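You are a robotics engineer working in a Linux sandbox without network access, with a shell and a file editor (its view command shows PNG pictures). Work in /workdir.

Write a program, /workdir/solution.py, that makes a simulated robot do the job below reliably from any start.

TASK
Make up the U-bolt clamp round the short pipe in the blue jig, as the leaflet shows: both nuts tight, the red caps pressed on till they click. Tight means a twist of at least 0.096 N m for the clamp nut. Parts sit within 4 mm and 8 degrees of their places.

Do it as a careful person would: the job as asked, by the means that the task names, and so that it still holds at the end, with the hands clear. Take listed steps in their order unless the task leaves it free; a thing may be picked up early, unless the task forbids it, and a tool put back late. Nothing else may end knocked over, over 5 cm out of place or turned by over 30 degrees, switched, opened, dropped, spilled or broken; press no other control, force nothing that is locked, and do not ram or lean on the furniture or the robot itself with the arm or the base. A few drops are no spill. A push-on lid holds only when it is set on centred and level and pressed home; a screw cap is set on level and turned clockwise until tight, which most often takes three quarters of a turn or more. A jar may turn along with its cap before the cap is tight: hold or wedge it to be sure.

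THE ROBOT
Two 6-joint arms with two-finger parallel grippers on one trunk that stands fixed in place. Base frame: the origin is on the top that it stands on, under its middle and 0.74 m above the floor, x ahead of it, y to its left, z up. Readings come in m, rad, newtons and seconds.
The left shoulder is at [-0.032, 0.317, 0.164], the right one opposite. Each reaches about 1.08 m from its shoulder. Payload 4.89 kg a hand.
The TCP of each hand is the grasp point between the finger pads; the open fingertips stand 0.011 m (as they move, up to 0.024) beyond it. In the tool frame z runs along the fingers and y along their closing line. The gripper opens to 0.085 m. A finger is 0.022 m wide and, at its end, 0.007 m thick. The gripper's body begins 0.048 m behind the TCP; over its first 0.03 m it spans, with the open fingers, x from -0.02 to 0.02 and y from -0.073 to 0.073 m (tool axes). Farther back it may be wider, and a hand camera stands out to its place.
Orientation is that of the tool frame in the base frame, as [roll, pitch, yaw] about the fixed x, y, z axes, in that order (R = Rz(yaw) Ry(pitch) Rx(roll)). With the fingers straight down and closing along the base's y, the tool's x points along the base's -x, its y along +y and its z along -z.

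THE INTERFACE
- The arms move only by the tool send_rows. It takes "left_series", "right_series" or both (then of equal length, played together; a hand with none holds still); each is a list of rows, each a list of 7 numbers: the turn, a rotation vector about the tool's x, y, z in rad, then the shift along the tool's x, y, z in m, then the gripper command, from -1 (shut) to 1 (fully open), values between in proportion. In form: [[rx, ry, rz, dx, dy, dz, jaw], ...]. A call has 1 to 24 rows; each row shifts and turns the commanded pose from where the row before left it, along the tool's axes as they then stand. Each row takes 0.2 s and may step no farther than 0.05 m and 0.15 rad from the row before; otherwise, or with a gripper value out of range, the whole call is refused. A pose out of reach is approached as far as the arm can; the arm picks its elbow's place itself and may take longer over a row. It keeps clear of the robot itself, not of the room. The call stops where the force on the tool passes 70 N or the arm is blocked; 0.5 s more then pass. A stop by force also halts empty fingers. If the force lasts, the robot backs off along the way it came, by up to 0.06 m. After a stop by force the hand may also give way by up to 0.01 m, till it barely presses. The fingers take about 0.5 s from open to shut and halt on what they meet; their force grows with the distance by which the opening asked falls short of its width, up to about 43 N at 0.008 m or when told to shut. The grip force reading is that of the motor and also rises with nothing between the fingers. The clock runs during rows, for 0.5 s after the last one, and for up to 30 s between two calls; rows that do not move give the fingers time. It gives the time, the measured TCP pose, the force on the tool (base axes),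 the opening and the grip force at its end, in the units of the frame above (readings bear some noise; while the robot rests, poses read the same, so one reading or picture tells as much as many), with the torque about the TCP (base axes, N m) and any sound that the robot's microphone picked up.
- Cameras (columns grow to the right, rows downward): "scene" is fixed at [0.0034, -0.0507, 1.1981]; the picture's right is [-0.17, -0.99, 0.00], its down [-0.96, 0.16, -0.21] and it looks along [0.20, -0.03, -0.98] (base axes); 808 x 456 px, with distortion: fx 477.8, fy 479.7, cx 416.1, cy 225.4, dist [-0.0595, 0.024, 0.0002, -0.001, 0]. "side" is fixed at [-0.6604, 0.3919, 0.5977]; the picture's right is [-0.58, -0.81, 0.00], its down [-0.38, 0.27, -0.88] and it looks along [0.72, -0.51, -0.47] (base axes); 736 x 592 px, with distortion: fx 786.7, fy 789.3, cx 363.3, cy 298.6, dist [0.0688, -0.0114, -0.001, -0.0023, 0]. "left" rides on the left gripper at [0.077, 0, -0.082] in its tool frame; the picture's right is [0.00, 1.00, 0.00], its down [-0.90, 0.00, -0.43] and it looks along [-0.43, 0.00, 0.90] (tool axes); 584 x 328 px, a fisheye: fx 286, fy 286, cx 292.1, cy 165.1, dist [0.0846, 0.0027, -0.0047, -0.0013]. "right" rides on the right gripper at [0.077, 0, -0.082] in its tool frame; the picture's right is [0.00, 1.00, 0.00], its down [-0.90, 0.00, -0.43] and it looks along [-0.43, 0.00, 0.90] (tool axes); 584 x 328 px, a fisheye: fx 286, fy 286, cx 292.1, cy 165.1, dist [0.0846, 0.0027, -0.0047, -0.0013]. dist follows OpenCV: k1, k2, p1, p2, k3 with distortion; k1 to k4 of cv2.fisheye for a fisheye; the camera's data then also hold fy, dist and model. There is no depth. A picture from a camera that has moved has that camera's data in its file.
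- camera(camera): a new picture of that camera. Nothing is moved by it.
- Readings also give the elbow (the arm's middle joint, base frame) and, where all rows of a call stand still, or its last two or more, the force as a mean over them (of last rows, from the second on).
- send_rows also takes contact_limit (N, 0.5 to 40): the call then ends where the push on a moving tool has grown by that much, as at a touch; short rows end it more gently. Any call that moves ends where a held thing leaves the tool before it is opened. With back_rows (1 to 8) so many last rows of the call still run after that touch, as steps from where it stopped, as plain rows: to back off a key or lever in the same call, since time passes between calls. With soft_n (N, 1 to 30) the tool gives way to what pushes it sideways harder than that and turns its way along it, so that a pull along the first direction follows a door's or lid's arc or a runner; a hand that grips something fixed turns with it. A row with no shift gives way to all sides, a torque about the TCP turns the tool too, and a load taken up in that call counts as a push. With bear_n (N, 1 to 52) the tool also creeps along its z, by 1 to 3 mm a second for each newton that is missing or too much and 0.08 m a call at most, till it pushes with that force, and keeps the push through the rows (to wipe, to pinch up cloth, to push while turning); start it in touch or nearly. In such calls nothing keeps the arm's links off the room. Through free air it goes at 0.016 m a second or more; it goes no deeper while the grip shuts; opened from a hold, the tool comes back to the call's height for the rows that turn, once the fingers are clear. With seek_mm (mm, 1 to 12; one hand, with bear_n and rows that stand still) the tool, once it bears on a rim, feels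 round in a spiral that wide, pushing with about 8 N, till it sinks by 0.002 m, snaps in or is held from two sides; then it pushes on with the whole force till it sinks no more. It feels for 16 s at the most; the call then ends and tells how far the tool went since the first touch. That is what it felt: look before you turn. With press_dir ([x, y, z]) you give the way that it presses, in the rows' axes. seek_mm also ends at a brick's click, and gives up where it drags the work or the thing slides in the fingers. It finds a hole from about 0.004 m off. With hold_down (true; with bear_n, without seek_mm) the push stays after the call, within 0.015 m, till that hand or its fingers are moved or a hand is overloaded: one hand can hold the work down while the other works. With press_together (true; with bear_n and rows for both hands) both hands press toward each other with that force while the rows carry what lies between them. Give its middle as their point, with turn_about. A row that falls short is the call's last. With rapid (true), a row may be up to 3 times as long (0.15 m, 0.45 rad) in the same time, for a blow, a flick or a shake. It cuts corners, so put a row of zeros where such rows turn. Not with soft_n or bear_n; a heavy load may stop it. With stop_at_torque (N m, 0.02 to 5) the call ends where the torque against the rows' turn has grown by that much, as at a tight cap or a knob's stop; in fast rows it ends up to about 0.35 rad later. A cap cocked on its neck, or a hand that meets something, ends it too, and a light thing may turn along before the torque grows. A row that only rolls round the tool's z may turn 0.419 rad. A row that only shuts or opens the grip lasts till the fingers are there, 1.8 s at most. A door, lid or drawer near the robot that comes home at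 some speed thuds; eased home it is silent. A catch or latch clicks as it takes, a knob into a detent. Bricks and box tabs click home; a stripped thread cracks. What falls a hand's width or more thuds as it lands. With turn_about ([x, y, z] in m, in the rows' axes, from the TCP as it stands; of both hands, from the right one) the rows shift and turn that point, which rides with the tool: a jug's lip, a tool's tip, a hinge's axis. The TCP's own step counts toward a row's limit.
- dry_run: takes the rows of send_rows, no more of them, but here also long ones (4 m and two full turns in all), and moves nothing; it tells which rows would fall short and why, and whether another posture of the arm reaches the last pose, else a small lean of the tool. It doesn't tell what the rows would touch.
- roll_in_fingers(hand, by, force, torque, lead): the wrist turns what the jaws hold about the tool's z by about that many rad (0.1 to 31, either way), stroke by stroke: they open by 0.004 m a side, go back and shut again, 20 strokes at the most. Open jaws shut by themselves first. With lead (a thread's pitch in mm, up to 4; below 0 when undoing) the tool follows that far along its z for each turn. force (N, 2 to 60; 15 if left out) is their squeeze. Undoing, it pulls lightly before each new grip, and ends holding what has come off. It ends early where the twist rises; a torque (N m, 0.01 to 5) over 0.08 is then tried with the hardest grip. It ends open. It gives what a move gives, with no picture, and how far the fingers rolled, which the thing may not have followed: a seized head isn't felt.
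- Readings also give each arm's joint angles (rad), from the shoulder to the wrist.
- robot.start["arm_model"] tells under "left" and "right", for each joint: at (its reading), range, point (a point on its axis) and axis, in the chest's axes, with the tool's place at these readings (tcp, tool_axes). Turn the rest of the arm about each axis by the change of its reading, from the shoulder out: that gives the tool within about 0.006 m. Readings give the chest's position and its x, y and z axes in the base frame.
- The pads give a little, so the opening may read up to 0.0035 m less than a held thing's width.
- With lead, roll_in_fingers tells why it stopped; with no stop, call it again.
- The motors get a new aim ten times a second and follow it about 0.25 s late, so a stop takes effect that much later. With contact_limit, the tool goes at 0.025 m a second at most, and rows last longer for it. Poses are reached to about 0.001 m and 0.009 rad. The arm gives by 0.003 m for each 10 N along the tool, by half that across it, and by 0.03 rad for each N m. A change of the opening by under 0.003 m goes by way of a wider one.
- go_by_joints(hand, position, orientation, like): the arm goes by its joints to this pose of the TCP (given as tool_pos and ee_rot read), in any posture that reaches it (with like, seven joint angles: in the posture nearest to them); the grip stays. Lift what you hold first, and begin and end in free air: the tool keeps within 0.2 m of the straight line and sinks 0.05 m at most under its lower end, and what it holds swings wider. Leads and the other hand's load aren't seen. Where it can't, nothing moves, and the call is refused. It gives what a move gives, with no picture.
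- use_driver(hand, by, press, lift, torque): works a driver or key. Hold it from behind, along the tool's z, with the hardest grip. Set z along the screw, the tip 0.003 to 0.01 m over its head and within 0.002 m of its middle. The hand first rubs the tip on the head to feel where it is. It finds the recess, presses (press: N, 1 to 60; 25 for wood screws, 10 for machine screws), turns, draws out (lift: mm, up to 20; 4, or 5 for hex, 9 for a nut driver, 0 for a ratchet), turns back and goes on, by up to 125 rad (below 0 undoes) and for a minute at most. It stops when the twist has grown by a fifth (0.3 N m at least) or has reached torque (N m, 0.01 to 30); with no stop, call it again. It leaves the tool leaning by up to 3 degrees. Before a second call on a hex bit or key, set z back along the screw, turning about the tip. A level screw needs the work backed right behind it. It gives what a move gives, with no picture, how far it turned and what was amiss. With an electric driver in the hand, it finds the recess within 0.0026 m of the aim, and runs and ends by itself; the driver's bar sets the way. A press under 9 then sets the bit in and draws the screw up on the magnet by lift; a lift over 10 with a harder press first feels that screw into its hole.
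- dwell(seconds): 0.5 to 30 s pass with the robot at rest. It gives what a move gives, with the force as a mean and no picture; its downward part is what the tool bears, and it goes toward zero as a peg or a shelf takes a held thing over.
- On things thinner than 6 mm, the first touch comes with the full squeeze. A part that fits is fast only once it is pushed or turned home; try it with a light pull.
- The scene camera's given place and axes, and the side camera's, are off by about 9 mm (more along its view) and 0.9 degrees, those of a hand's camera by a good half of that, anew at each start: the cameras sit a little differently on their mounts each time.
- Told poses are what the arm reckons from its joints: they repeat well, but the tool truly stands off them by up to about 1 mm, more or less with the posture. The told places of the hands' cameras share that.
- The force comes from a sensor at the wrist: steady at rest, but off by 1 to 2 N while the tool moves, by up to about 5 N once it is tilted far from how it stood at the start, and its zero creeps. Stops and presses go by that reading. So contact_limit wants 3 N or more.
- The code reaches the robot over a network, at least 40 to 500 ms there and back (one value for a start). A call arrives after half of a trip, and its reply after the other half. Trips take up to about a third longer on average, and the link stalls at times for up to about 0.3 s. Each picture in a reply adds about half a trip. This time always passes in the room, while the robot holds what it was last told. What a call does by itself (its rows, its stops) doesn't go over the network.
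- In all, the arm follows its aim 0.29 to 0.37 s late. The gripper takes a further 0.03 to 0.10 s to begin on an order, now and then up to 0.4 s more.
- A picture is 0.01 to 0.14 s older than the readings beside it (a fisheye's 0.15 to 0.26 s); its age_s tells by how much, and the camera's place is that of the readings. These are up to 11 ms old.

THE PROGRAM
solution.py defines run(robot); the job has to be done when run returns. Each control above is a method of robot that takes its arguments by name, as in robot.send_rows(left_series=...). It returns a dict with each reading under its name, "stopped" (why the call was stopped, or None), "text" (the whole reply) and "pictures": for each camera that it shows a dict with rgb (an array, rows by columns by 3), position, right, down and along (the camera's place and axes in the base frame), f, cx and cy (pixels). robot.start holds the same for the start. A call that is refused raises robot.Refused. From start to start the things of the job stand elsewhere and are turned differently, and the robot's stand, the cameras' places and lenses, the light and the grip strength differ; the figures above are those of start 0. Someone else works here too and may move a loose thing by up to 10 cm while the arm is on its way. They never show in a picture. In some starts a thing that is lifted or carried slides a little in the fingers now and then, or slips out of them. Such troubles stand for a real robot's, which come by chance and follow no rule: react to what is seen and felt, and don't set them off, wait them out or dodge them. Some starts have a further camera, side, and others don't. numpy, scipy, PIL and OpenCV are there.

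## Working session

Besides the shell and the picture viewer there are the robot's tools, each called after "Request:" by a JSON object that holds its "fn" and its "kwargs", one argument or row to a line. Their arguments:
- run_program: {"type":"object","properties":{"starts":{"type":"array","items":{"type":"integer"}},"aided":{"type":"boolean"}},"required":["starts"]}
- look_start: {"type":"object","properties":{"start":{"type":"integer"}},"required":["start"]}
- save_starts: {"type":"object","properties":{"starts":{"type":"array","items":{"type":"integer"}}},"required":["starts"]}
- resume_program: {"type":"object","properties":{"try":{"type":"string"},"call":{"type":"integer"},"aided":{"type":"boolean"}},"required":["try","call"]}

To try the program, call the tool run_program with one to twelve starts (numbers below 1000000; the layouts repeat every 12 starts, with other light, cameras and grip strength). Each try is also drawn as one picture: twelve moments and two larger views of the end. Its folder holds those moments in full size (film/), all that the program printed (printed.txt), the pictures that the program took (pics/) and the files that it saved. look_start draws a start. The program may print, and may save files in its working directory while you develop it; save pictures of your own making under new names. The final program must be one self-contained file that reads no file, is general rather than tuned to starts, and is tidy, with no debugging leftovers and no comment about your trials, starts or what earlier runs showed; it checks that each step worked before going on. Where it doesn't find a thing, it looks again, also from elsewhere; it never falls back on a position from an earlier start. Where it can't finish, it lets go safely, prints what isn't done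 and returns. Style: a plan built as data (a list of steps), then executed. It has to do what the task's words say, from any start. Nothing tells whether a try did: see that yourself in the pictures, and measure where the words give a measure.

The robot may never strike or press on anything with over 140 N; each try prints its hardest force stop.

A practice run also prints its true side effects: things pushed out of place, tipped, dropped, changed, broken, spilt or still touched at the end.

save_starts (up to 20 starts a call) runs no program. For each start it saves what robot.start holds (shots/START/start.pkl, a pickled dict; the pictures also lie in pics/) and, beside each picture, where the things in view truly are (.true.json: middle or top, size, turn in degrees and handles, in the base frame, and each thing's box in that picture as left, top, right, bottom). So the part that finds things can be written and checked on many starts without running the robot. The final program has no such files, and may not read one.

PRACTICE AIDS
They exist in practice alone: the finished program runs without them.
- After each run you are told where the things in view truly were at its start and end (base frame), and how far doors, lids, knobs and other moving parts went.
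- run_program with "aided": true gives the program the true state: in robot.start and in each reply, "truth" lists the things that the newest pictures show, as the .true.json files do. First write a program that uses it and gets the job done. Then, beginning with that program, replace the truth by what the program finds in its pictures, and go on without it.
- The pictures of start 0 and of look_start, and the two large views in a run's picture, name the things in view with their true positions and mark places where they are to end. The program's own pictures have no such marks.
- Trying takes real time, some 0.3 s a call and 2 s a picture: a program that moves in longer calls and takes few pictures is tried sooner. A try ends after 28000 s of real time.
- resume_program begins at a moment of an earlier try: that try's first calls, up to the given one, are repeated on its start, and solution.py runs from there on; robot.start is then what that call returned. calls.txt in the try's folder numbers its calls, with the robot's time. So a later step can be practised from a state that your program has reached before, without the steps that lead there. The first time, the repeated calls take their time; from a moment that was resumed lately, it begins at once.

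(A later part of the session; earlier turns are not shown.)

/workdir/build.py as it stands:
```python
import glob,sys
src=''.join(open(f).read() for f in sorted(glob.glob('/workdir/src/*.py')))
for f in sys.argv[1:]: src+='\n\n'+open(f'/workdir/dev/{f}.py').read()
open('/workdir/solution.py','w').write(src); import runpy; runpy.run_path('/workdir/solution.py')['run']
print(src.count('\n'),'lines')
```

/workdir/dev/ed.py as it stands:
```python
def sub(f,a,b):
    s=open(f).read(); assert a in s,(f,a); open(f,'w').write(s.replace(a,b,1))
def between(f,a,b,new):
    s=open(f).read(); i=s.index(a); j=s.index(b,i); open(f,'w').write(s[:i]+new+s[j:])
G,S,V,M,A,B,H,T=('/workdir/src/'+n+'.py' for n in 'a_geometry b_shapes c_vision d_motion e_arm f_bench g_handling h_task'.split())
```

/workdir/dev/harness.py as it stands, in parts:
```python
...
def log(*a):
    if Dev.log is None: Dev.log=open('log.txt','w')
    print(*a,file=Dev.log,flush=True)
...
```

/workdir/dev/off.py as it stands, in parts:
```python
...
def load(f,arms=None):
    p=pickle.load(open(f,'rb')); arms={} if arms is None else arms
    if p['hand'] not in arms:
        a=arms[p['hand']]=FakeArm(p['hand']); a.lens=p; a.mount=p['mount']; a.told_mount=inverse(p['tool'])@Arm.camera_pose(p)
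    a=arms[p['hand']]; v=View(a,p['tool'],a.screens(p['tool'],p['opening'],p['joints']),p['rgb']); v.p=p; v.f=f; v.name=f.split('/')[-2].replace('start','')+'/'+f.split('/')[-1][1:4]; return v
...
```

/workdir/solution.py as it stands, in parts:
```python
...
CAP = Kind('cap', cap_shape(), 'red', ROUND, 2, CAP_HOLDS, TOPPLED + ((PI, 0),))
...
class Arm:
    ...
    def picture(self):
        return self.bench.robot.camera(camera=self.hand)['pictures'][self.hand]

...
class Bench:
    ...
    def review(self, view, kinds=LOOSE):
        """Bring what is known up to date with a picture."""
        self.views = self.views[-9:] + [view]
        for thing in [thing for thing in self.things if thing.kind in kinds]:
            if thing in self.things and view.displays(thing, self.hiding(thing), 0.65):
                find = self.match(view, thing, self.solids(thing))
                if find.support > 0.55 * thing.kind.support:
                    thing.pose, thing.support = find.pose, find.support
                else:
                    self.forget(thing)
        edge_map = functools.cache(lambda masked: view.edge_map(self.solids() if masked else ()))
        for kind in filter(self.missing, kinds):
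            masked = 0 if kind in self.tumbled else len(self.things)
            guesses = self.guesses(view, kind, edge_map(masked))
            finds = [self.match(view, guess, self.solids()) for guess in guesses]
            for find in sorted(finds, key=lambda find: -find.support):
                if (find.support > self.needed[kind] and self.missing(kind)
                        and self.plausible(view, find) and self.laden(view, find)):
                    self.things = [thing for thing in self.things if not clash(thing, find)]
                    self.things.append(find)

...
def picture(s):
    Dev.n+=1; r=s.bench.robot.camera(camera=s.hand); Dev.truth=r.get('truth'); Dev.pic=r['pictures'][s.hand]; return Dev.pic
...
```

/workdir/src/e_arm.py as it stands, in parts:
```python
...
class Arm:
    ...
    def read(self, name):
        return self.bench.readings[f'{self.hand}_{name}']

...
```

Request:
{"fn": "run_program", "kwargs": {
  "starts": [74,75,76,77,78,79],
  "aided": true
}}

```text
start 74: the program ran to its end; ended at 1546 s after 815 calls; force stops 0; side effects: none; picture: runs/054_start74/film.png
truly, at the start (base frame, m): u-bolt middle [0.166, 0.09, 0.051], turned -87.0 degrees; short pipe middle [0.084, 0.049, 0.021], turned 2.0 degrees; saddle middle [0.305, 0.145, 0.008], turned -149.0 degrees; clamp washer middle [0.233, -0.263, 0.027], turned -99.0 degrees; clamp washer middle [0.224, -0.319, 0.027], turned -99.0 degrees; clamp nut middle [0.341, -0.142, 0.005], turned -163.0 degrees; red thread cap middle [0.307, -0.322, 0.008], turned -111.0 degrees; clamp nut middle [0.082, -0.113, 0.005], turned 88.0 degrees; red thread cap middle [0.32, -0.387, 0.008], turned 7.0 degrees; leaflet middle [0.484, -0.165, 0.133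], turned -94.0 degrees; rack post middle [0.261, -0.664, 0.128], turned -90.0 degrees; rack post middle [0.261, -0.736, 0.128], turned -90.0 degrees; black holder middle [0.167, 0.09, 0.026], turned -87.0 degrees; post holder middle [0.265, -0.7, 0.015], turned -90.0 degrees; washer board middle [0.229, -0.291, 0.015], turned -99.0 degrees
truly, at the end (base frame, m): u-bolt middle [0.19, -0.08, 0.051], turned -90.0 degrees; short pipe middle [0.189, -0.08, 0.042], turned -90.0 degrees; saddle middle [0.189, -0.08, 0.063], turned -90.0 degrees; clamp washer middle [0.19, -0.053, 0.073], turned -47.0 degrees; clamp washer middle [0.19, -0.109, 0.073], turned -102.0 degrees; clamp nut middle [0.19, -0.109, 0.08], turned -151.0 degrees; red thread cap middle [0.19, -0.109, 0.094], turned -176.0 degrees; clamp nut middle [0.19, -0.053, 0.08], turned 30.0 degrees; red thread cap middle [0.19, -0.053, 0.095], turned -129.0 degrees
put on the left cap: the cap is not where it was seen
put on the left cap: the cap slipped out of the fingers
put on the right cap: the cap slipped out of the fingers
put on the right cap: the fingers did not close squarely on the cap
put on the right cap: the fingers did not close squarely on the cap
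put on the right cap: the cap is not where it was seen
The clamp is made up: both nuts are tight and both caps have clicked.

start 75: the program ran to its end; ended at 1497 s after 687 calls; force stops 0; side effects: none; picture: runs/054_start75/film.png
truly, at the start (base frame, m): u-bolt middle [0.229, 0.18, 0.051], turned -90.0 degrees; short pipe middle [0.054, 0.249, 0.021], turned -18.0 degrees; saddle middle [0.31, 0.031, 0.008], turned 48.0 degrees; clamp washer middle [0.168, -0.142, 0.027], turned -97.0 degrees; clamp washer middle [0.161, -0.197, 0.027], turned -97.0 degrees; clamp nut middle [0.178, -0.309, 0.005], turned 119.0 degrees; red thread cap middle [0.167, 0.123, 0.008], turned -132.0 degrees; clamp nut middle [-0.023, -0.097, 0.005], turned 99.0 degrees; red thread cap middle [0.322, -0.164, 0.008], turned 36.0 degrees; leaflet middle [0.471, 0.028, 0.133], turned -87.0 degrees; black holder middle [0.23, 0.18, 0.026], turned -90.0 degrees; pipe rest middle [0.2, 0.29, 0.01], turned -90.0 degrees
truly, at the end (base frame, m): u-bolt middle [0.191, -0.029, 0.051], turned -90.0 degrees; short pipe middle [0.19, -0.03, 0.042], turned -90.0 degrees; saddle middle [0.191, -0.03, 0.063], turned 90.0 degrees; clamp washer middle [0.191, -0.001, 0.073], turned -4.0 degrees; clamp washer middle [0.191, -0.057, 0.073], turned -94.0 degrees; clamp nut middle [0.191, -0.057, 0.08], turned -148.0 degrees; red thread cap middle [0.192, -0.001, 0.095], turned -176.0 degrees; clamp nut middle [0.191, -0.001, 0.08], turned 29.0 degrees; red thread cap middle [0.192, -0.057, 0.095], turned 21.0 degrees
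put on the left cap: the cap slipped out of the fingers
put on the right cap: the fingers did not close squarely on the cap
put on the right cap: the cap slipped out of the fingers
put on the right cap: the cap is not where it was seen
The clamp is made up: both nuts are tight and both caps have clicked.

start 76: the program ran to its end; ended at 1811 s after 797 calls; force stops 0; side effects: none; picture: runs/054_start76/film.png
truly, at the start (base frame, m): u-bolt middle [0.224, 0.102, 0.051], turned -96.0 degrees; short pipe middle [0.108, 0.107, 0.021], turned 120.0 degrees; saddle middle [0.045, -0.103, 0.008], turned 112.0 degrees; clamp washer middle [0.235, -0.328, 0.027], turned -104.0 degrees; clamp washer middle [0.222, -0.382, 0.027], turned -104.0 degrees; clamp nut middle [0.081, -0.189, 0.005], turned -43.0 degrees; red thread cap middle [0.252, -0.178, 0.008], turned 34.0 degrees; clamp nut middle [0.259, 0.009, 0.005], turned -135.0 degrees; red thread cap middle [0.166, -0.217, 0.008], turned 160.0 degrees; leaflet middle [0.438, 0.011, 0.133], turned -98.0 degrees; rack post middle [0.261, -0.664, 0.128], turned -90.0 degrees; rack post middle [0.261, -0.736, 0.128], turned -90.0 degrees; post holder middle [0.265, -0.7, 0.015], turned -90.0 degrees; washer board middle [0.228, -0.355, 0.015], turned -104.0 degrees
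truly, at the end (base frame, m): u-bolt middle [0.19, -0.08, 0.051], turned -91.0 degrees; short pipe middle [0.188, -0.08, 0.042], turned 91.0 degrees; saddle middle [0.189, -0.081, 0.063], turned 89.0 degrees; clamp washer middle [0.19, -0.053, 0.074], turned -51.0 degrees; clamp washer middle [0.189, -0.109, 0.072], turned -10.0 degrees; clamp nut middle [0.19, -0.109, 0.08], turned 31.0 degrees; red thread cap middle [0.187, -0.109, 0.104], turned -180.0 degrees; clamp nut middle [0.19, -0.053, 0.081], turned -90.0 degrees; red thread cap middle [0.19, -0.054, 0.096], turned -125.0 degrees
put on the left cap: the cap slipped out of the fingers
put on the left cap: the fingers met something over the cap
put on the right cap: the cap slipped out of the fingers
put on the right cap: the cap does not lie on its seat
put on the right cap: not to be seen: cap
put on the right cap: not to be seen: cap
put on the right cap: not to be seen: cap
put on the right cap: the cap is not where it was seen
put on the right cap: the cap is not where it was seen
put on the right cap: the cap is not where it was seen
put on the right cap: the cap is not where it was seen
put on the right cap: the cap is not where it was seen
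Not done: put on the right cap; press the left cap till it clicks; press the right cap till it clicks; set the clamp upright

start 77: the program ran to its end; ended at 1678 s after 879 calls; force stops 0; side effects: none; picture: runs/054_start77/film.png
truly, at the start (base frame, m): u-bolt middle [0.25, 0.151, 0.051], turned -76.0 degrees; short pipe middle [0.027, 0.094, 0.021], turned 95.0 degrees; saddle middle [0.375, 0.29, 0.008], turned 120.0 degrees; clamp washer middle [0.233, -0.261, 0.027], turned -93.0 degrees; clamp washer middle [0.23, -0.317, 0.027], turned -93.0 degrees; clamp nut middle [0.4, -0.342, 0.005], turned -5.0 degrees; red thread cap middle [0.194, -0.17, 0.008], turned -46.0 degrees; clamp nut middle [0.067, -0.058, 0.005], turned 100.0 degrees; red thread cap middle [0.041, -0.264, 0.008], turned 8.0 degrees; leaflet middle [0.457, -0.029, 0.133], turned -93.0 degrees; black holder middle [0.25, 0.151, 0.026], turned -76.0 degrees; rack post middle [0.261, -0.614, 0.128], turned -90.0 degrees; rack post middle [0.261, -0.686, 0.128], turned -90.0 degrees
truly, at the end (base frame, m): u-bolt middle [0.19, -0.029, 0.051], turned -91.0 degrees; short pipe middle [0.189, -0.029, 0.042], turned 87.0 degrees; saddle middle [0.19, -0.029, 0.063], turned 88.0 degrees; clamp washer middle [0.19, -0.001, 0.073], turned -3.0 degrees; clamp washer middle [0.189, -0.057, 0.073], turned -92.0 degrees; clamp nut middle [0.19, -0.001, 0.08], turned 30.0 degrees; clamp nut middle [0.19, -0.057, 0.08], turned 149.0 degrees; red thread cap middle [0.19, -0.001, 0.096], turned -128.0 degrees
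put on the left cap: the cap slipped out of the fingers
put on the right cap: not to be seen: cap
put on the right cap: not to be seen: cap
put on the right cap: not to be seen: cap
put on the right cap: not to be seen: cap
put on the right cap: not to be seen: cap
put on the right cap: not to be seen: cap
put on the right cap: not to be seen: cap
put on the right cap: not to be seen: cap
put on the right cap: not to be seen: cap
put on the right cap: not to be seen: cap
Not done: put on the right cap; press the left cap till it clicks; press the right cap till it clicks; set the clamp upright

start 78: the program ran to its end; ended at 1376 s after 669 calls; force stops 0; side effects: none; picture: runs/054_start78/film.png
truly, at the start (base frame, m): u-bolt middle [0.285, 0.073, 0.051], turned -91.0 degrees; short pipe middle [0.097, 0.16, 0.021], turned -114.0 degrees; saddle middle [0.303, -0.124, 0.008], turned -147.0 degrees; clamp washer middle [0.271, -0.242, 0.027], turned -71.0 degrees; clamp washer middle [0.289, -0.295, 0.027], turned -71.0 degrees; clamp nut middle [0.101, -0.229, 0.005], turned -173.0 degrees; red thread cap middle [0.138, -0.32, 0.008], turned -48.0 degrees; clamp nut middle [-0.019, -0.347, 0.005], turned 139.0 degrees; red thread cap middle [0.087, -0.16, 0.008], turned 76.0 degrees; leaflet middle [0.483, -0.113, 0.133], turned -97.0 degrees; rack post middle [0.261, -0.664, 0.128], turned -90.0 degrees; rack post middle [0.261, -0.736, 0.128], turned -90.0 degrees; black holder middle [0.286, 0.073, 0.026], turned -91.0 degrees; post holder middle [0.265, -0.7, 0.015], turned -90.0 degrees; washer board middle [0.28, -0.269, 0.015], turned -71.0 degrees; yellow sign middle [0.151, -0.74, 0.03], turned -90.0 degrees
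truly, at the end (base frame, m): u-bolt middle [0.19, -0.079, 0.051], turned -90.0 degrees; short pipe middle [0.189, -0.08, 0.042], turned -88.0 degrees; saddle middle [0.189, -0.079, 0.063], turned -89.0 degrees; clamp washer middle [0.189, -0.051, 0.072], turned -123.0 degrees; clamp washer middle [0.189, -0.107, 0.074], turned -8.0 degrees; clamp nut middle [0.19, -0.051, 0.08], turned -149.0 degrees; red thread cap middle [0.19, -0.107, 0.095], turned 148.0 degrees; clamp nut middle [0.19, -0.107, 0.081], turned -89.0 degrees; red thread cap middle [0.19, -0.051, 0.094], turned 32.0 degrees
put the saddle over the legs: the saddle is not where it was seen
put on the right nut: the nut is not where it was seen
put on the left cap: the cap slipped out of the fingers
The clamp is made up: both nuts are tight and both caps have clicked.

start 79: the program ran to its end; ended at 1212 s after 604 calls; force stops 0; side effects: none; picture: runs/054_start79/film.png
truly, at the start (base frame, m): u-bolt middle [0.287, 0.115, 0.051], turned -88.0 degrees; short pipe middle [0.278, -0.01, 0.021], turned -1.0 degrees; saddle middle [0.063, -0.096, 0.008], turned -45.0 degrees; clamp washer middle [0.302, -0.264, 0.027], turned -74.0 degrees; clamp washer middle [0.318, -0.318, 0.027], turned -74.0 degrees; clamp nut middle [-0.018, -0.178, 0.005], turned -38.0 degrees; red thread cap middle [0.291, -0.123, 0.008], turned 81.0 degrees; clamp nut middle [0.291, -0.166, 0.005], turned 39.0 degrees; red thread cap middle [0.116, -0.304, 0.008], turned -11.0 degrees; rack post middle [0.261, -0.664, 0.128], turned -90.0 degrees; rack post middle [0.261, -0.736, 0.128], turned -90.0 degrees; leaflet middle [0.459, 0.036, 0.133], turned -89.0 degrees; post holder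 middle [0.265, -0.7, 0.015], turned -90.0 degrees; black holder middle [0.287, 0.115, 0.026], turned -88.0 degrees; yellow sign middle [0.151, -0.74, 0.03], turned -90.0 degrees; washer board middle [0.31, -0.291, 0.015], turned -74.0 degrees
truly, at the end (base frame, m): u-bolt middle [0.19, -0.079, 0.051], turned -90.0 degrees; short pipe middle [0.189, -0.079, 0.042], turned -91.0 degrees; saddle middle [0.19, -0.079, 0.063], turned -90.0 degrees; clamp washer middle [0.19, -0.051, 0.072], turned 70.0 degrees; clamp washer middle [0.19, -0.107, 0.074], turned 28.0 degrees; clamp nut middle [0.189, -0.107, 0.08], turned -150.0 degrees; red thread cap middle [0.189, -0.107, 0.095], turned 2.0 degrees; clamp nut middle [0.189, -0.051, 0.08], turned 29.0 degrees; red thread cap middle [0.189, -0.051, 0.094], turned 95.0 degrees
put on the left cap: the cap slipped out of the fingers
put on the right cap: the cap slipped out of the fingers
The clamp is made up: both nuts are tight and both caps have clicked.
```

```bash
cd /workdir; grep -n -E "DROP|SETBACK|GRASP|STEP|FIT|GRIP|LOWER" runs/054_start76/log.txt | sed -n '/right cap/,$p' | cut -c1-200 | head -32; echo; grep -n -E "DROP|SETBACK|GRASP|STEP" runs/054_start77/log.txt | sed -n '/left cap/,$p' | cut -c1-200 | head -12; cat > /tmp/tr.py <<'E'
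import sys,glob,pickle
d,name,lo=sys.argv[1:4]; last=None
for f in sorted(glob.glob(f'/workdir/runs/{d}/v*.pkl')):
    n=int(f.split('/')[-1][1:].split('_')[0])
    if n<int(lo): continue
    T=[(t['centre'],t['tilt']) for t in pickle.load(open(f,'rb'))['truth'] if name in t['name']]
    if T!=last and T: print(n,T); last=T
E
python /tmp/tr.py 054_start77 cap 470 | head -20
```

```text
585:STEP put on the right cap #425
587:GRASP cap left (0, 0, 6.4) relay roomy [ 156. -192.   25.] [ 0.68  0.18 -0.71]
611:    LOWER cap left 0.4
615:GRASP cap left 0 relay roomy [ 131. -217.   25.] [-0.71  0.   -0.71]
637:    LOWER cap left 0.9
641:GRASP cap left 0 plain roomy [ 137. -167.   27.] [-0.  0. -1.]
657:DROP cap [-18. -51. 150.]
659:SETBACK the cap slipped out of the fingers
669:GRASP cap left 0 plain roomy [ 167. -252.   27.] [ 0.  0. -1.]
687:    FIT measure_grip v522 cap 0.40 d [-0.4 -0.5  4. ] [0. 0. 0.] true-fit [-2.7  0.2 -6.9] tilt 92
688:    GRIP cap est [-0.  -0.5  3.4] true-est [-3.   0.2 -6.4] tilt 92 yaw -3 toolx [1. 0.]
689:    FIT measure_studs v522 U-bolt 0.67 d [-1.6  0.   0. ] [6.9 0.2 2.5] true-fit [  1.7   0.8 -34. ] tilt 1
695:    LOWER cap left 2.2
700:    FIT inspect v530 cap 0.33 d [ 5.1 -5.  15.1] [0. 0. 0.] true-fit [-7.7  5.  -5.7] tilt 90
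704:    FIT inspect v533 cap 0.38 d [-0.4  1.7 -0.1] [0. 0. 0.] true-fit [-2.2 -1.7  9.6] tilt 90
708:    FIT inspect v536 cap 0.38 d [-0.9 -0.2  0.1] [0. 0. 0.] true-fit [-1.6  0.3  9.3] tilt 90
712:    FIT inspect v539 cap 0.41 d [0.3 0.4 4.3] [0. 0. 0.] true-fit [-2.9 -0.4  5.1] tilt 90
716:    FIT inspect v542 cap 0.31 d [-3.5 -1.6  6.5] [0. 0. 0.] true-fit [0.9 1.6 2.9] tilt 90
718:SETBACK the cap does not lie on its seat
766:SETBACK not to be seen: cap
810:SETBACK not to be seen: cap
852:SETBACK not to be seen: cap
872:GRASP cap left 0 relay tight [ 191. -182.   25.] [ 0.71 -0.01 -0.71]
878:SETBACK the cap is not where it was seen
912:GRASP cap left (0, 0, 7) relay roomy [ 208. -182.   27.] [-0.03 -0.19 -0.98]
916:SETBACK the cap is not where it was seen
944:GRASP cap left (0, 0, 7) relay roomy [ 206. -189.   27.] [ 0.03  0.19 -0.98]
948:SETBACK the cap is not where it was seen
971:GRASP cap left 0 plain roomy [ 205. -188.   27.] [-0.  0. -1.]
975:SETBACK the cap is not where it was seen
1004:GRASP cap left (0, 0, 7) relay roomy [ 206. -192.   27.] [ 0.1   0.49 -0.87]
1008:SETBACK the cap is not where it was seen

536:STEP put on the left cap #401
538:GRASP cap right 0 plain roomy [ 195. -170.   27.] [ 0.  0. -1.]
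555:DROP cap [ 13. -34. 160.]
557:SETBACK the cap slipped out of the fingers
561:GRASP cap left 0 plain roomy [  42. -263.   27.] [ 0.  0. -1.]
598:STEP put on the right cap #454
642:SETBACK not to be seen: cap
685:SETBACK not to be seen: cap
728:SETBACK not to be seen: cap
772:SETBACK not to be seen: cap
816:SETBACK not to be seen: cap
859:SETBACK not to be seen: cap
472 [([0.071, -0.397, 0.008], 180), ([0.19, -0.001, 0.096], 1)]
```

```bash
cd /workdir && sed -n '659,688p' runs/054_start76/log.txt | cut -c1-170; echo; cat runs/05[014]_*/log.txt runs/038_*/log.txt | grep "FIT measure_grip" | awk '{print $4, $5}' | sort | awk '{a[$1]=a[$1]" "$2} END{for(k in a) print k, substr(a[k],1,100)}'; grep -n -E "SETBACK|GRASP cap|DROP" runs/054_start74/log.txt runs/054_start75/log.txt | cut -c18-140
```

```text
SETBACK the cap slipped out of the fingers
#499 jaws<release<back_off l 1240.1 cpu68 [ 184.5 -116.6  149.6] F [-0.6, -0.7, -0.2] op 0.0056 0.0  
#501 glide<withdraw<back_off l 1242.1 cpu68 [ 184.5 -116.6  149.6] F [-0.7, -0.7, -0.1] op 0.0056 0.0  
#502 follow<travel<search l 1245.6 cpu70 [199.  -79.9 199.9] F [-0.7, -0.4, -1.3] op 0.0031 0.1  
#503 look search<fetch<mount
    keep v503 holder [225.3 102.7] 0.91 err 0.7
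    keep v503 washer board [ 228.3 -355.6] 0.83 err 0.7
    scan v503 cap [ 167.3 -252. ] 0.73 err 1.2
    scan v503 cap [ 167.2 -251.3] 0.72 err 0.8
#504 jaws<may_descend<choose_grasp l 1249.2 cpu71 [199.  -79.9 199.9] F [-0.5, -0.4, -0.7] op 0.0333 0.1  
GRASP cap left 0 plain roomy [ 167. -252.   27.] [ 0.  0. -1.]
#507 follow<travel<come_down l 1252.5 cpu71 [ 167.6 -252.2  150.2] F [-0.5, 0.2, 0.0] op 0.0333 0.0  
#508 look come_down<pick_up<pick_up
    keep v508 washer board [ 228.7 -356.2] 0.72 err 1.4
    keep v508 cap [ 165.3 -252.5] 0.53 err 3.1
#510 feel<come_down<pick_up l 1259.1 cpu72 [ 165.7 -251.7   72.4] F [-0.2, -0.5, 0.0] op 0.0333 0.1  
#511 look come_down<pick_up<pick_up
    keep v511 cap [ 165.5 -251.7] 0.37 err 2.6
#513 feel<come_down<pick_up l 1261.8 cpu72 [ 165.9 -250.5   72.3] F [-0.1, -0.3, -0.1] op 0.0333 0.0  
    AIM [ 165.5 -251.7   67.5]
#514 glide<settle<settle l 1263.3 cpu72 [ 165.7 -250.6   67.2] F [-0.3, 0.0, -0.1] op 0.0333 0.0  
#515 glide<settle<settle l 1264.7 cpu72 [ 165.6 -252.    67.3] F [-0.3, 0.0, 0.0] op 0.0333 0.1  
#516 feel<come_down<pick_up l 1268.0 cpu72 [ 165.8 -251.7   27.4] F [-0.7, -1.0, 0.5] op 0.0333 0.2  
#517 jaws<close_on<pick_up l 1269.4 cpu72 [ 165.8 -251.7   27.4] F [-0.8, -0.5, 0.6] op 0.0151 34.1  
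#518 glide<pick_up<pick_up l 1271.5 cpu72 [ 165.9 -251.6   47.6] F [-0.5, -0.2, -0.4] op 0.0151 34.3  
#519 glide<rise<pick_up l 1273.7 cpu72 [ 166.  -251.8  149.8] F [-0.8, 0.2, -0.8] op 0.0151 34.0  
#521 follow<travel<insert l 1279.9 cpu72 [ 190.1 -107.2  149.3] F [-1.2, -0.2, 0.1] op 0.0151 34.6  
#522 look insert<mount<carry_out
    FIT measure_grip v522 cap 0.40 d [-0.4 -0.5  4. ] [0. 0. 0.] true-fit [-2.7  0.2 -6.9] tilt 92
    GRIP cap est [-0.  -0.5  3.4] true-est [-3.   0.2 -6.4] tilt 92 yaw -3 toolx [1. 0.]

U-bolt  0.48 0.51 0.51 0.53 0.53 0.53 0.54 0.55 0.56 0.57 0.57 0.58 0.58 0.59 0.60 0.60 0.60 0.60 0.60 0.61
pipe  0.44 0.49 0.49 0.50 0.50 0.51 0.51 0.51 0.52 0.52 0.53 0.53 0.53 0.53 0.53 0.53 0.53 0.54 0.56 0.56
cap  0.40 0.45 0.46 0.47 0.50 0.52 0.53 0.53 0.53 0.53 0.54 0.54 0.54 0.55 0.55 0.55 0.55 0.56 0.56 0.56
washer  0.45 0.49 0.50 0.50 0.50 0.52 0.54 0.55 0.56 0.57 0.57 0.57 0.58 0.58 0.59 0.59 0.60 0.60 0.61 0.61
nut  0.28 0.39 0.42 0.42 0.43 0.45 0.45 0.46 0.46 0.47 0.47 0.48 0.48 0.48 0.49 0.49 0.49 0.49 0.49 0.49
saddle  0.65 0.69 0.71 0.73 0.74 0.74 0.74 0.74 0.75 0.75 0.76 0.76 0.76 0.76 0.77 0.78 0.79 0.79 0.80 0.80
log.txt:532:GRASP cap left 0 plain roomy [ 307. -323.   27.] [-0. -0. -1.]
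log.txt:542:SETBACK the cap is not where it was seen
log.txt:546:GRASP cap left 0 plain roomy [ 344. -282.   27.] [ 0.  0. -1.]
log.txt:567:DROP cap [ 119. -153.  163.]
log.txt:569:SETBACK the cap slipped out of the fingers
log.txt:573:GRASP cap right 0 plain roomy [ 320. -388.   27.] [ 0.  0. -1.]
log.txt:613:GRASP cap right (0, 0, 6.4) relay roomy [ 320. -265.   25.] [ 0.18 -0.68 -0.71]
log.txt:640:GRASP cap right 0 relay roomy [ 337. -161.   25.] [ 0.    0.71 -0.71]
log.txt:665:GRASP cap right 0 plain roomy [ 312. -142.   27.] [ 0. -0. -1.]
log.txt:682:DROP cap [ -0. -28. 149.]
log.txt:684:SETBACK the cap slipped out of the fingers
log.txt:693:GRASP cap right 0 plain roomy [288. -39.  27.] [-0.  0. -1.]
log.txt:709:SETBACK the fingers did not close squarely on the cap
log.txt:720:GRASP cap left (0, 0, 7) relay roomy [282. -41.  27.] [ 0.14  0.14 -0.98]
log.txt:747:GRASP cap left 0 relay roomy [ 292. -110.   25.] [-0.18  0.68 -0.71]
log.txt:774:GRASP cap left 0 plain roomy [312. -92.  27.] [-0. -0. -1.]
log.txt:787:SETBACK the fingers did not close squarely on the cap
log.txt:795:GRASP cap left (0, 0, 7) relay roomy [ 309. -103.   27.] [-0.03  0.32 -0.95]
log.txt:822:GRASP cap left 0 relay roomy [295. -51.  25.] [-0.3  -0.64 -0.71]
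log.txt:851:GRASP cap left 0 plain roomy [287. -42.  27.] [ 0. -0. -1.]
log.txt:857:SETBACK the cap is not where it was seen
log.txt:861:GRASP cap left (0, 0, 6.4) relay roomy [301. -30.  25.] [-0.5  -0.5  -0.71]
log.txt:888:GRASP cap left 0 relay roomy [312. -61.  25.] [ 0.    0.71 -0.71]
log.txt:912:GRASP cap left 0 plain roomy [287. -42.  27.] [ 0. -0. -1.]
log.txt:507:GRASP cap left 0 plain roomy [ 323. -163.   27.] [ 0. -0. -1.]
log.txt:523:DROP cap [ 66. -55. 160.]
log.txt:525:SETBACK the cap slipped out of the fingers
log.txt:528:GRASP cap right 0 plain roomy [168. 124.  27.] [-0.  0. -1.]
log.txt:572:GRASP cap right (0, 0, 7) relay roomy [ 264. -110.   27.] [ 0.  0. -1.]
log.txt:602:GRASP cap right 0 relay roomy [ 268. -135.   25.] [-0.23  0.67 -0.71]
log.txt:629:GRASP cap right 0 plain roomy [ 262. -118.   27.] [-0. -0. -1.]
log.txt:644:SETBACK the fingers did not close squarely on the cap
log.txt:653:GRASP cap right 0 relay roomy [ 269. -132.   25.] [-0.41  0.58 -0.71]
log.txt:681:GRASP cap right 0 plain roomy [ 262. -118.   27.] [-0. -0. -1.]
log.txt:700:DROP cap [ 55. -74. 149.]
log.txt:702:SETBACK the cap slipped out of the fingers
log.txt:713:GRASP cap left 0 relay roomy [ 248. -139.   25.] [ 0.45  0.54 -0.71]
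log.txt:739:GRASP cap left 0 plain roomy [ 262. -118.   27.] [-0.  0. -1.]
log.txt:746:SETBACK the cap is not where it was seen
log.txt:748:GRASP cap left (0, 0, 6.4) relay roomy [ 275. -106.   25.] [-0.5  -0.5  -0.71]
log.txt:773:GRASP cap left 0 relay roomy [ 296. -127.   25.] [-0.35 -0.61 -0.71]
log.txt:801:GRASP cap left 0 plain roomy [ 262. -118.   27.] [-0.  0. -1.]
```

```bash
cd /workdir && cat > /tmp/t6.py <<'E'
import glob,re,pickle,numpy as np
rows=[]
for d in glob.glob('/workdir/runs/05[14]_*')+glob.glob('/workdir/runs/04[45]_*')+glob.glob('/workdir/runs/038_*'):
    try: L=open(d+'/log.txt').read()
    except: continue
    for m in re.finditer(r'keep v(\d+) cap \[\s*(\S+)\s+(\S+?)\s*\] (\S+) err (\S+)',L):
        f=glob.glob(f'{d}/v{int(m[1]):03d}_come_down.pkl')
        if not f: continue
        p=pickle.load(open(f[0],'rb')); c=np.array([float(m[2]),float(m[3])])/1000
        if np.hypot(*(p['tool'][:2,3]-c))>.035: continue
        P=min([P for n,P in p['things'] if n=='cap'],key=lambda P:np.hypot(*(P[:2,3]-c)))
        t=min([t for t in p['truth'] if 'cap' in t['name']],key=lambda t:np.hypot(*(t['centre'][:2]-c)))
        rows.append((round(np.degrees(np.arccos(np.clip(P[2,2],-1,1)))/90),round(t['tilt']/90),p['tool'][2,3]<.1,float(m[4])))
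from collections import defaultdict
D=defaultdict(list)
for r in rows: D[r[:3]].append(r[3])
for k in sorted(D): print(k,len(D[k]),sorted(D[k])[:14])
E
python /tmp/t6.py; sed -n '747,790p' runs/054_start74/log.txt | cut -c1-170
```

```text
(0, 0, np.False_) 35 [0.63, 0.69, 0.7, 0.73, 0.76, 0.77, 0.78, 0.78, 0.79, 0.79, 0.79, 0.8, 0.8, 0.8]
(0, 0, np.True_) 35 [0.06, 0.64, 0.66, 0.67, 0.68, 0.68, 0.68, 0.69, 0.7, 0.7, 0.71, 0.73, 0.73, 0.74]
(0, 1, np.False_) 6 [0.06, 0.42, 0.44, 0.45, 0.47, 0.53]
(0, 1, np.True_) 5 [0.34, 0.35, 0.37, 0.41, 0.41]
(0, 2, np.False_) 4 [0.0, 0.0, 0.0, 0.0]
(1, 1, np.False_) 20 [0.05, 0.06, 0.06, 0.07, 0.44, 0.55, 0.63, 0.64, 0.67, 0.68, 0.68, 0.7, 0.71, 0.71]
(1, 1, np.True_) 16 [0.42, 0.52, 0.6, 0.61, 0.61, 0.61, 0.63, 0.64, 0.65, 0.66, 0.66, 0.67, 0.69, 0.69]
(2, 2, np.False_) 9 [0.51, 0.56, 0.57, 0.58, 0.61, 0.63, 0.63, 0.64, 0.75]
(2, 2, np.True_) 10 [0.72, 0.75, 0.76, 0.8, 0.82, 0.83, 0.83, 0.84, 0.87, 0.9]
GRASP cap left 0 relay roomy [ 292. -110.   25.] [-0.18  0.68 -0.71]
#591 follow<travel<come_down l 1195.3 cpu75 [ 291.9 -110.6  149.6] F [-2.0, 1.5, -0.7] op 0.0328 0.0  
#592 look come_down<pick_up<pick_up
    keep v592 holder [165.5  91.8] 0.92 err 2.4
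    keep v592 cap [292.9 -93.7] 0.72 err 0.7
#594 feel<come_down<pick_up l 1200.5 cpu75 [ 298.6 -111.3   70.7] F [-1.8, 1.2, -0.5] op 0.0328 0.1  
#595 look come_down<pick_up<pick_up
    keep v595 cap [293.  -94.1] 0.65 err 1.1
#597 feel<come_down<pick_up l 1201.8 cpu75 [ 298.6 -111.4   70.8] F [-1.6, 1.8, 0.0] op 0.0328 0.0  
    AIM [ 297.9 -111.7   65.2]
#598 glide<settle<settle l 1202.9 cpu75 [ 298.7 -111.7   65.6] F [-1.9, 1.6, -0.6] op 0.0328 0.0  
#599 glide<settle<settle l 1204.0 cpu75 [ 298.7 -111.6   65.7] F [-1.7, 1.5, -0.4] op 0.0328 0.0  
#600 glide<settle<settle l 1205.0 cpu75 [ 297.6 -112.1   65.5] F [-2.6, 2.0, -0.4] op 0.0328 0.1  
#601 glide<settle<settle l 1206.1 cpu75 [ 297.7 -112.1   65.6] F [-2.1, 2.0, -0.3] op 0.0328 0.0  
#602 feel<come_down<pick_up l 1209.2 cpu75 [ 297.6 -112.1   24.8] F [-2.2, 1.2, -0.2] op 0.0328 0.0  
#603 jaws<close_on<pick_up l 1210.3 cpu75 [ 297.6 -112.3   25.2] F [-2.8, 0.6, 1.1] op 0.0153 31.5  
#604 glide<pick_up<pick_up l 1212.0 cpu75 [ 297.7 -112.1   44.6] F [-1.7, 1.4, -1.5] op 0.0153 31.0  
#605 glide<rise<pick_up l 1213.9 cpu75 [ 297.5 -111.4  146.2] F [-2.2, 0.7, -1.0] op 0.0153 31.1  
#606 jaws<may_descend<free_place l 1215.2 cpu76 [ 297.5 -111.5  146.1] F [-1.8, 0.9, -1.1] op 0.0153 31.5  
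#609 follow<travel<put_down l 1220.6 cpu76 [ 312.2 -109.5  146.4] F [-2.8, 1.0, -0.8] op 0.0153 31.3  
#610 feel<put_down<fetch l 1226.1 cpu76 [ 312.3 -111.2   53.6] F [-3.0, 1.3, -0.1] op 0.0153 31.8  
#611 feel<put_down<fetch l 1227.8 cpu76 [ 312.  -112.8   37.8] F [-3.0, 1.1, -0.2] op 0.0153 31.1  
#612 feel<lower<lower l 1230.2 cpu76 [ 311.8 -112.6   27.2] F [-3.1, 1.4, -0.1] op 0.0148 31.5 TOUCH 
    LOWER cap left 1.7
#613 jaws<release<put_down l 1231.3 cpu76 [ 311.8 -112.6   27.2] F [-3.2, 1.4, -1.0] op 0.0284 0.0  
#614 glide<rise<put_down l 1233.2 cpu76 [ 312.5 -112.   149.9] F [-2.3, 1.0, -1.4] op 0.0284 0.1  
#615 jaws<may_descend<choose_grasp l 1234.7 cpu76 [ 312.6 -112.   149.8] F [-2.8, 1.3, -1.6] op 0.0332 0.2  
GRASP cap left 0 plain roomy [312. -92.  27.] [-0. -0. -1.]
#618 follow<travel<come_down l 1237.3 cpu76 [313.  -91.9 150.4] F [0.7, -0.1, -0.3] op 0.0332 0.0  
#619 look come_down<pick_up<pick_up
    keep v619 cap [311.3 -97.6] 0.47 err 2.7
#621 feel<come_down<pick_up l 1242.4 cpu76 [310.9 -97.2  72.1] F [0.2, 0.0, 0.0] op 0.0332 0.0  
#622 look come_down<pick_up<pick_up
    keep v622 cap [310.8 -96.9] 0.41 err 2.3
#624 feel<come_down<pick_up l 1243.8 cpu76 [311.  -97.1  72.2] F [0.4, 0.1, 0.0] op 0.0332 0.1  
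    AIM [310.8 -96.9  67.5]
#625 glide<settle<settle l 1244.8 cpu76 [310.7 -96.3  66.8] F [0.3, -0.6, 0.3] op 0.0332 0.1  
#626 glide<settle<settle l 1245.9 cpu76 [310.8 -97.   67.1] F [-0.1, -0.3, 0.6] op 0.0332 0.1  
#627 feel<come_down<pick_up l 1248.8 cpu76 [310.6 -96.8  27.1] F [0.8, -0.5, 0.7] op 0.0332 0.0  
#628 jaws<close_on<pick_up l 1249.9 cpu76 [310.6 -96.9  27.1] F [1.0, 0.2, 1.3] op 0.0192 37.0  
SETBACK the fingers did not close squarely on the cap
#629 jaws<release<back_off l 1251.0 cpu76 [310.6 -96.9  27.1] F [0.8, -0.1, 1.3] op 0.0276 0.0  
#631 glide<withdraw<back_off l 1254.6 cpu76 [311.5 -96.9 149.4] F [0.8, 0.0, -0.2] op 0.0276 0.0  
#633 follow<travel<search l 1258.4 cpu78 [400.5 -80.1 199.5] F [1.0, 0.0, 0.6] op 0.0036 0.1  
```

```bash
cd /workdir && cat > /tmp/e.py <<'E'
exec(open('dev/ed.py').read())
sub(B,'''        """Bring what is known up to date with a picture."""
''','''        """Bring what is known up to date with a picture.

        A cap on its side looks much like a standing one, so that takes a better fit after a fall.
        """
''')
sub(B,'''                if find.support > 0.55 * thing.kind.support:
''','''                doubtful = thing.kind is CAP and CAP in self.tumbled and thing.upright
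                if find.support > (0.8 if doubtful else 0.55) * thing.kind.support:
''')
E
python /tmp/e.py; python build.py; python dev/lint.py; sed -n 1,40p solution.py; grep -n -i -E "truth|pickle|open\(|start [0-9]|trial" solution.py; rm -rf /tmp/src_055; cp -r src /tmp/src_055
```

```text
1972 lines
undefined ['refusal', 'setback']
unused ['_']
undefined global top self
long []
"""Make up a U-bolt clamp round a short pipe in a jig, with two arms and their hand cameras.

Parts are found by fitting their edges to the pictures, moves are planned against a
model of the arms and the bench, and the job itself is the list of steps in PLAN.
Poses are 4 x 4 matrices. Lengths are in metres, but the parts are drawn in millimetres.
"""
import contextlib
import functools
import itertools
from dataclasses import dataclass, replace

import cv2
import numpy as np
from numpy.lib.stride_tricks import sliding_window_view
from scipy.optimize import least_squares
from scipy.spatial import ConvexHull
from scipy.spatial.transform import Rotation

MM = 0.001
PI = np.pi
X, Y, Z = np.eye(3)
inverse = np.linalg.inv


class Setback(Exception):
    """An action did not work out; the step may be tried again."""


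# ---------------------------------------------------------------- geometry

def frame(place=(0, 0, 0), turn=(0, 0, 0)):
    pose = np.eye(4)
    pose[:3, :3] = cv2.Rodrigues(np.array(turn, float))[0]
    pose[:3, 3] = place
    return pose


def turned(axis, angle):
    return frame(turn=axis * angle)

698:    """Find how a bent bar lies by ever finer random trials: flat, unless something props it up.
703:        def varied(trial):
704:            return moved(pose @ to_middle, *trial) @ inverse(to_middle)
707:            trials = RANDOM.normal(0, spread, (120, 2, 3)) * [[0.005], [0.13]] * freedom
708:            poses = np.array([varied(trial) for trial in trials])
712:            pose = varied(trials[scores.argsort()[-8:]].mean(0))
```

```bash
cd /workdir && sed -i 's/random trials/random nudges/; s/\btrials\b/nudges/g; s/\btrial\b/nudge/g' src/c_vision.py && python build.py && python dev/lint.py && rm -rf /tmp/src_055 && cp -r src /tmp/src_055 && cp solution.py /tmp/solution_055.py
```

```text
1972 lines
undefined ['refusal', 'setback']
unused ['_']
undefined global top self
long []
```

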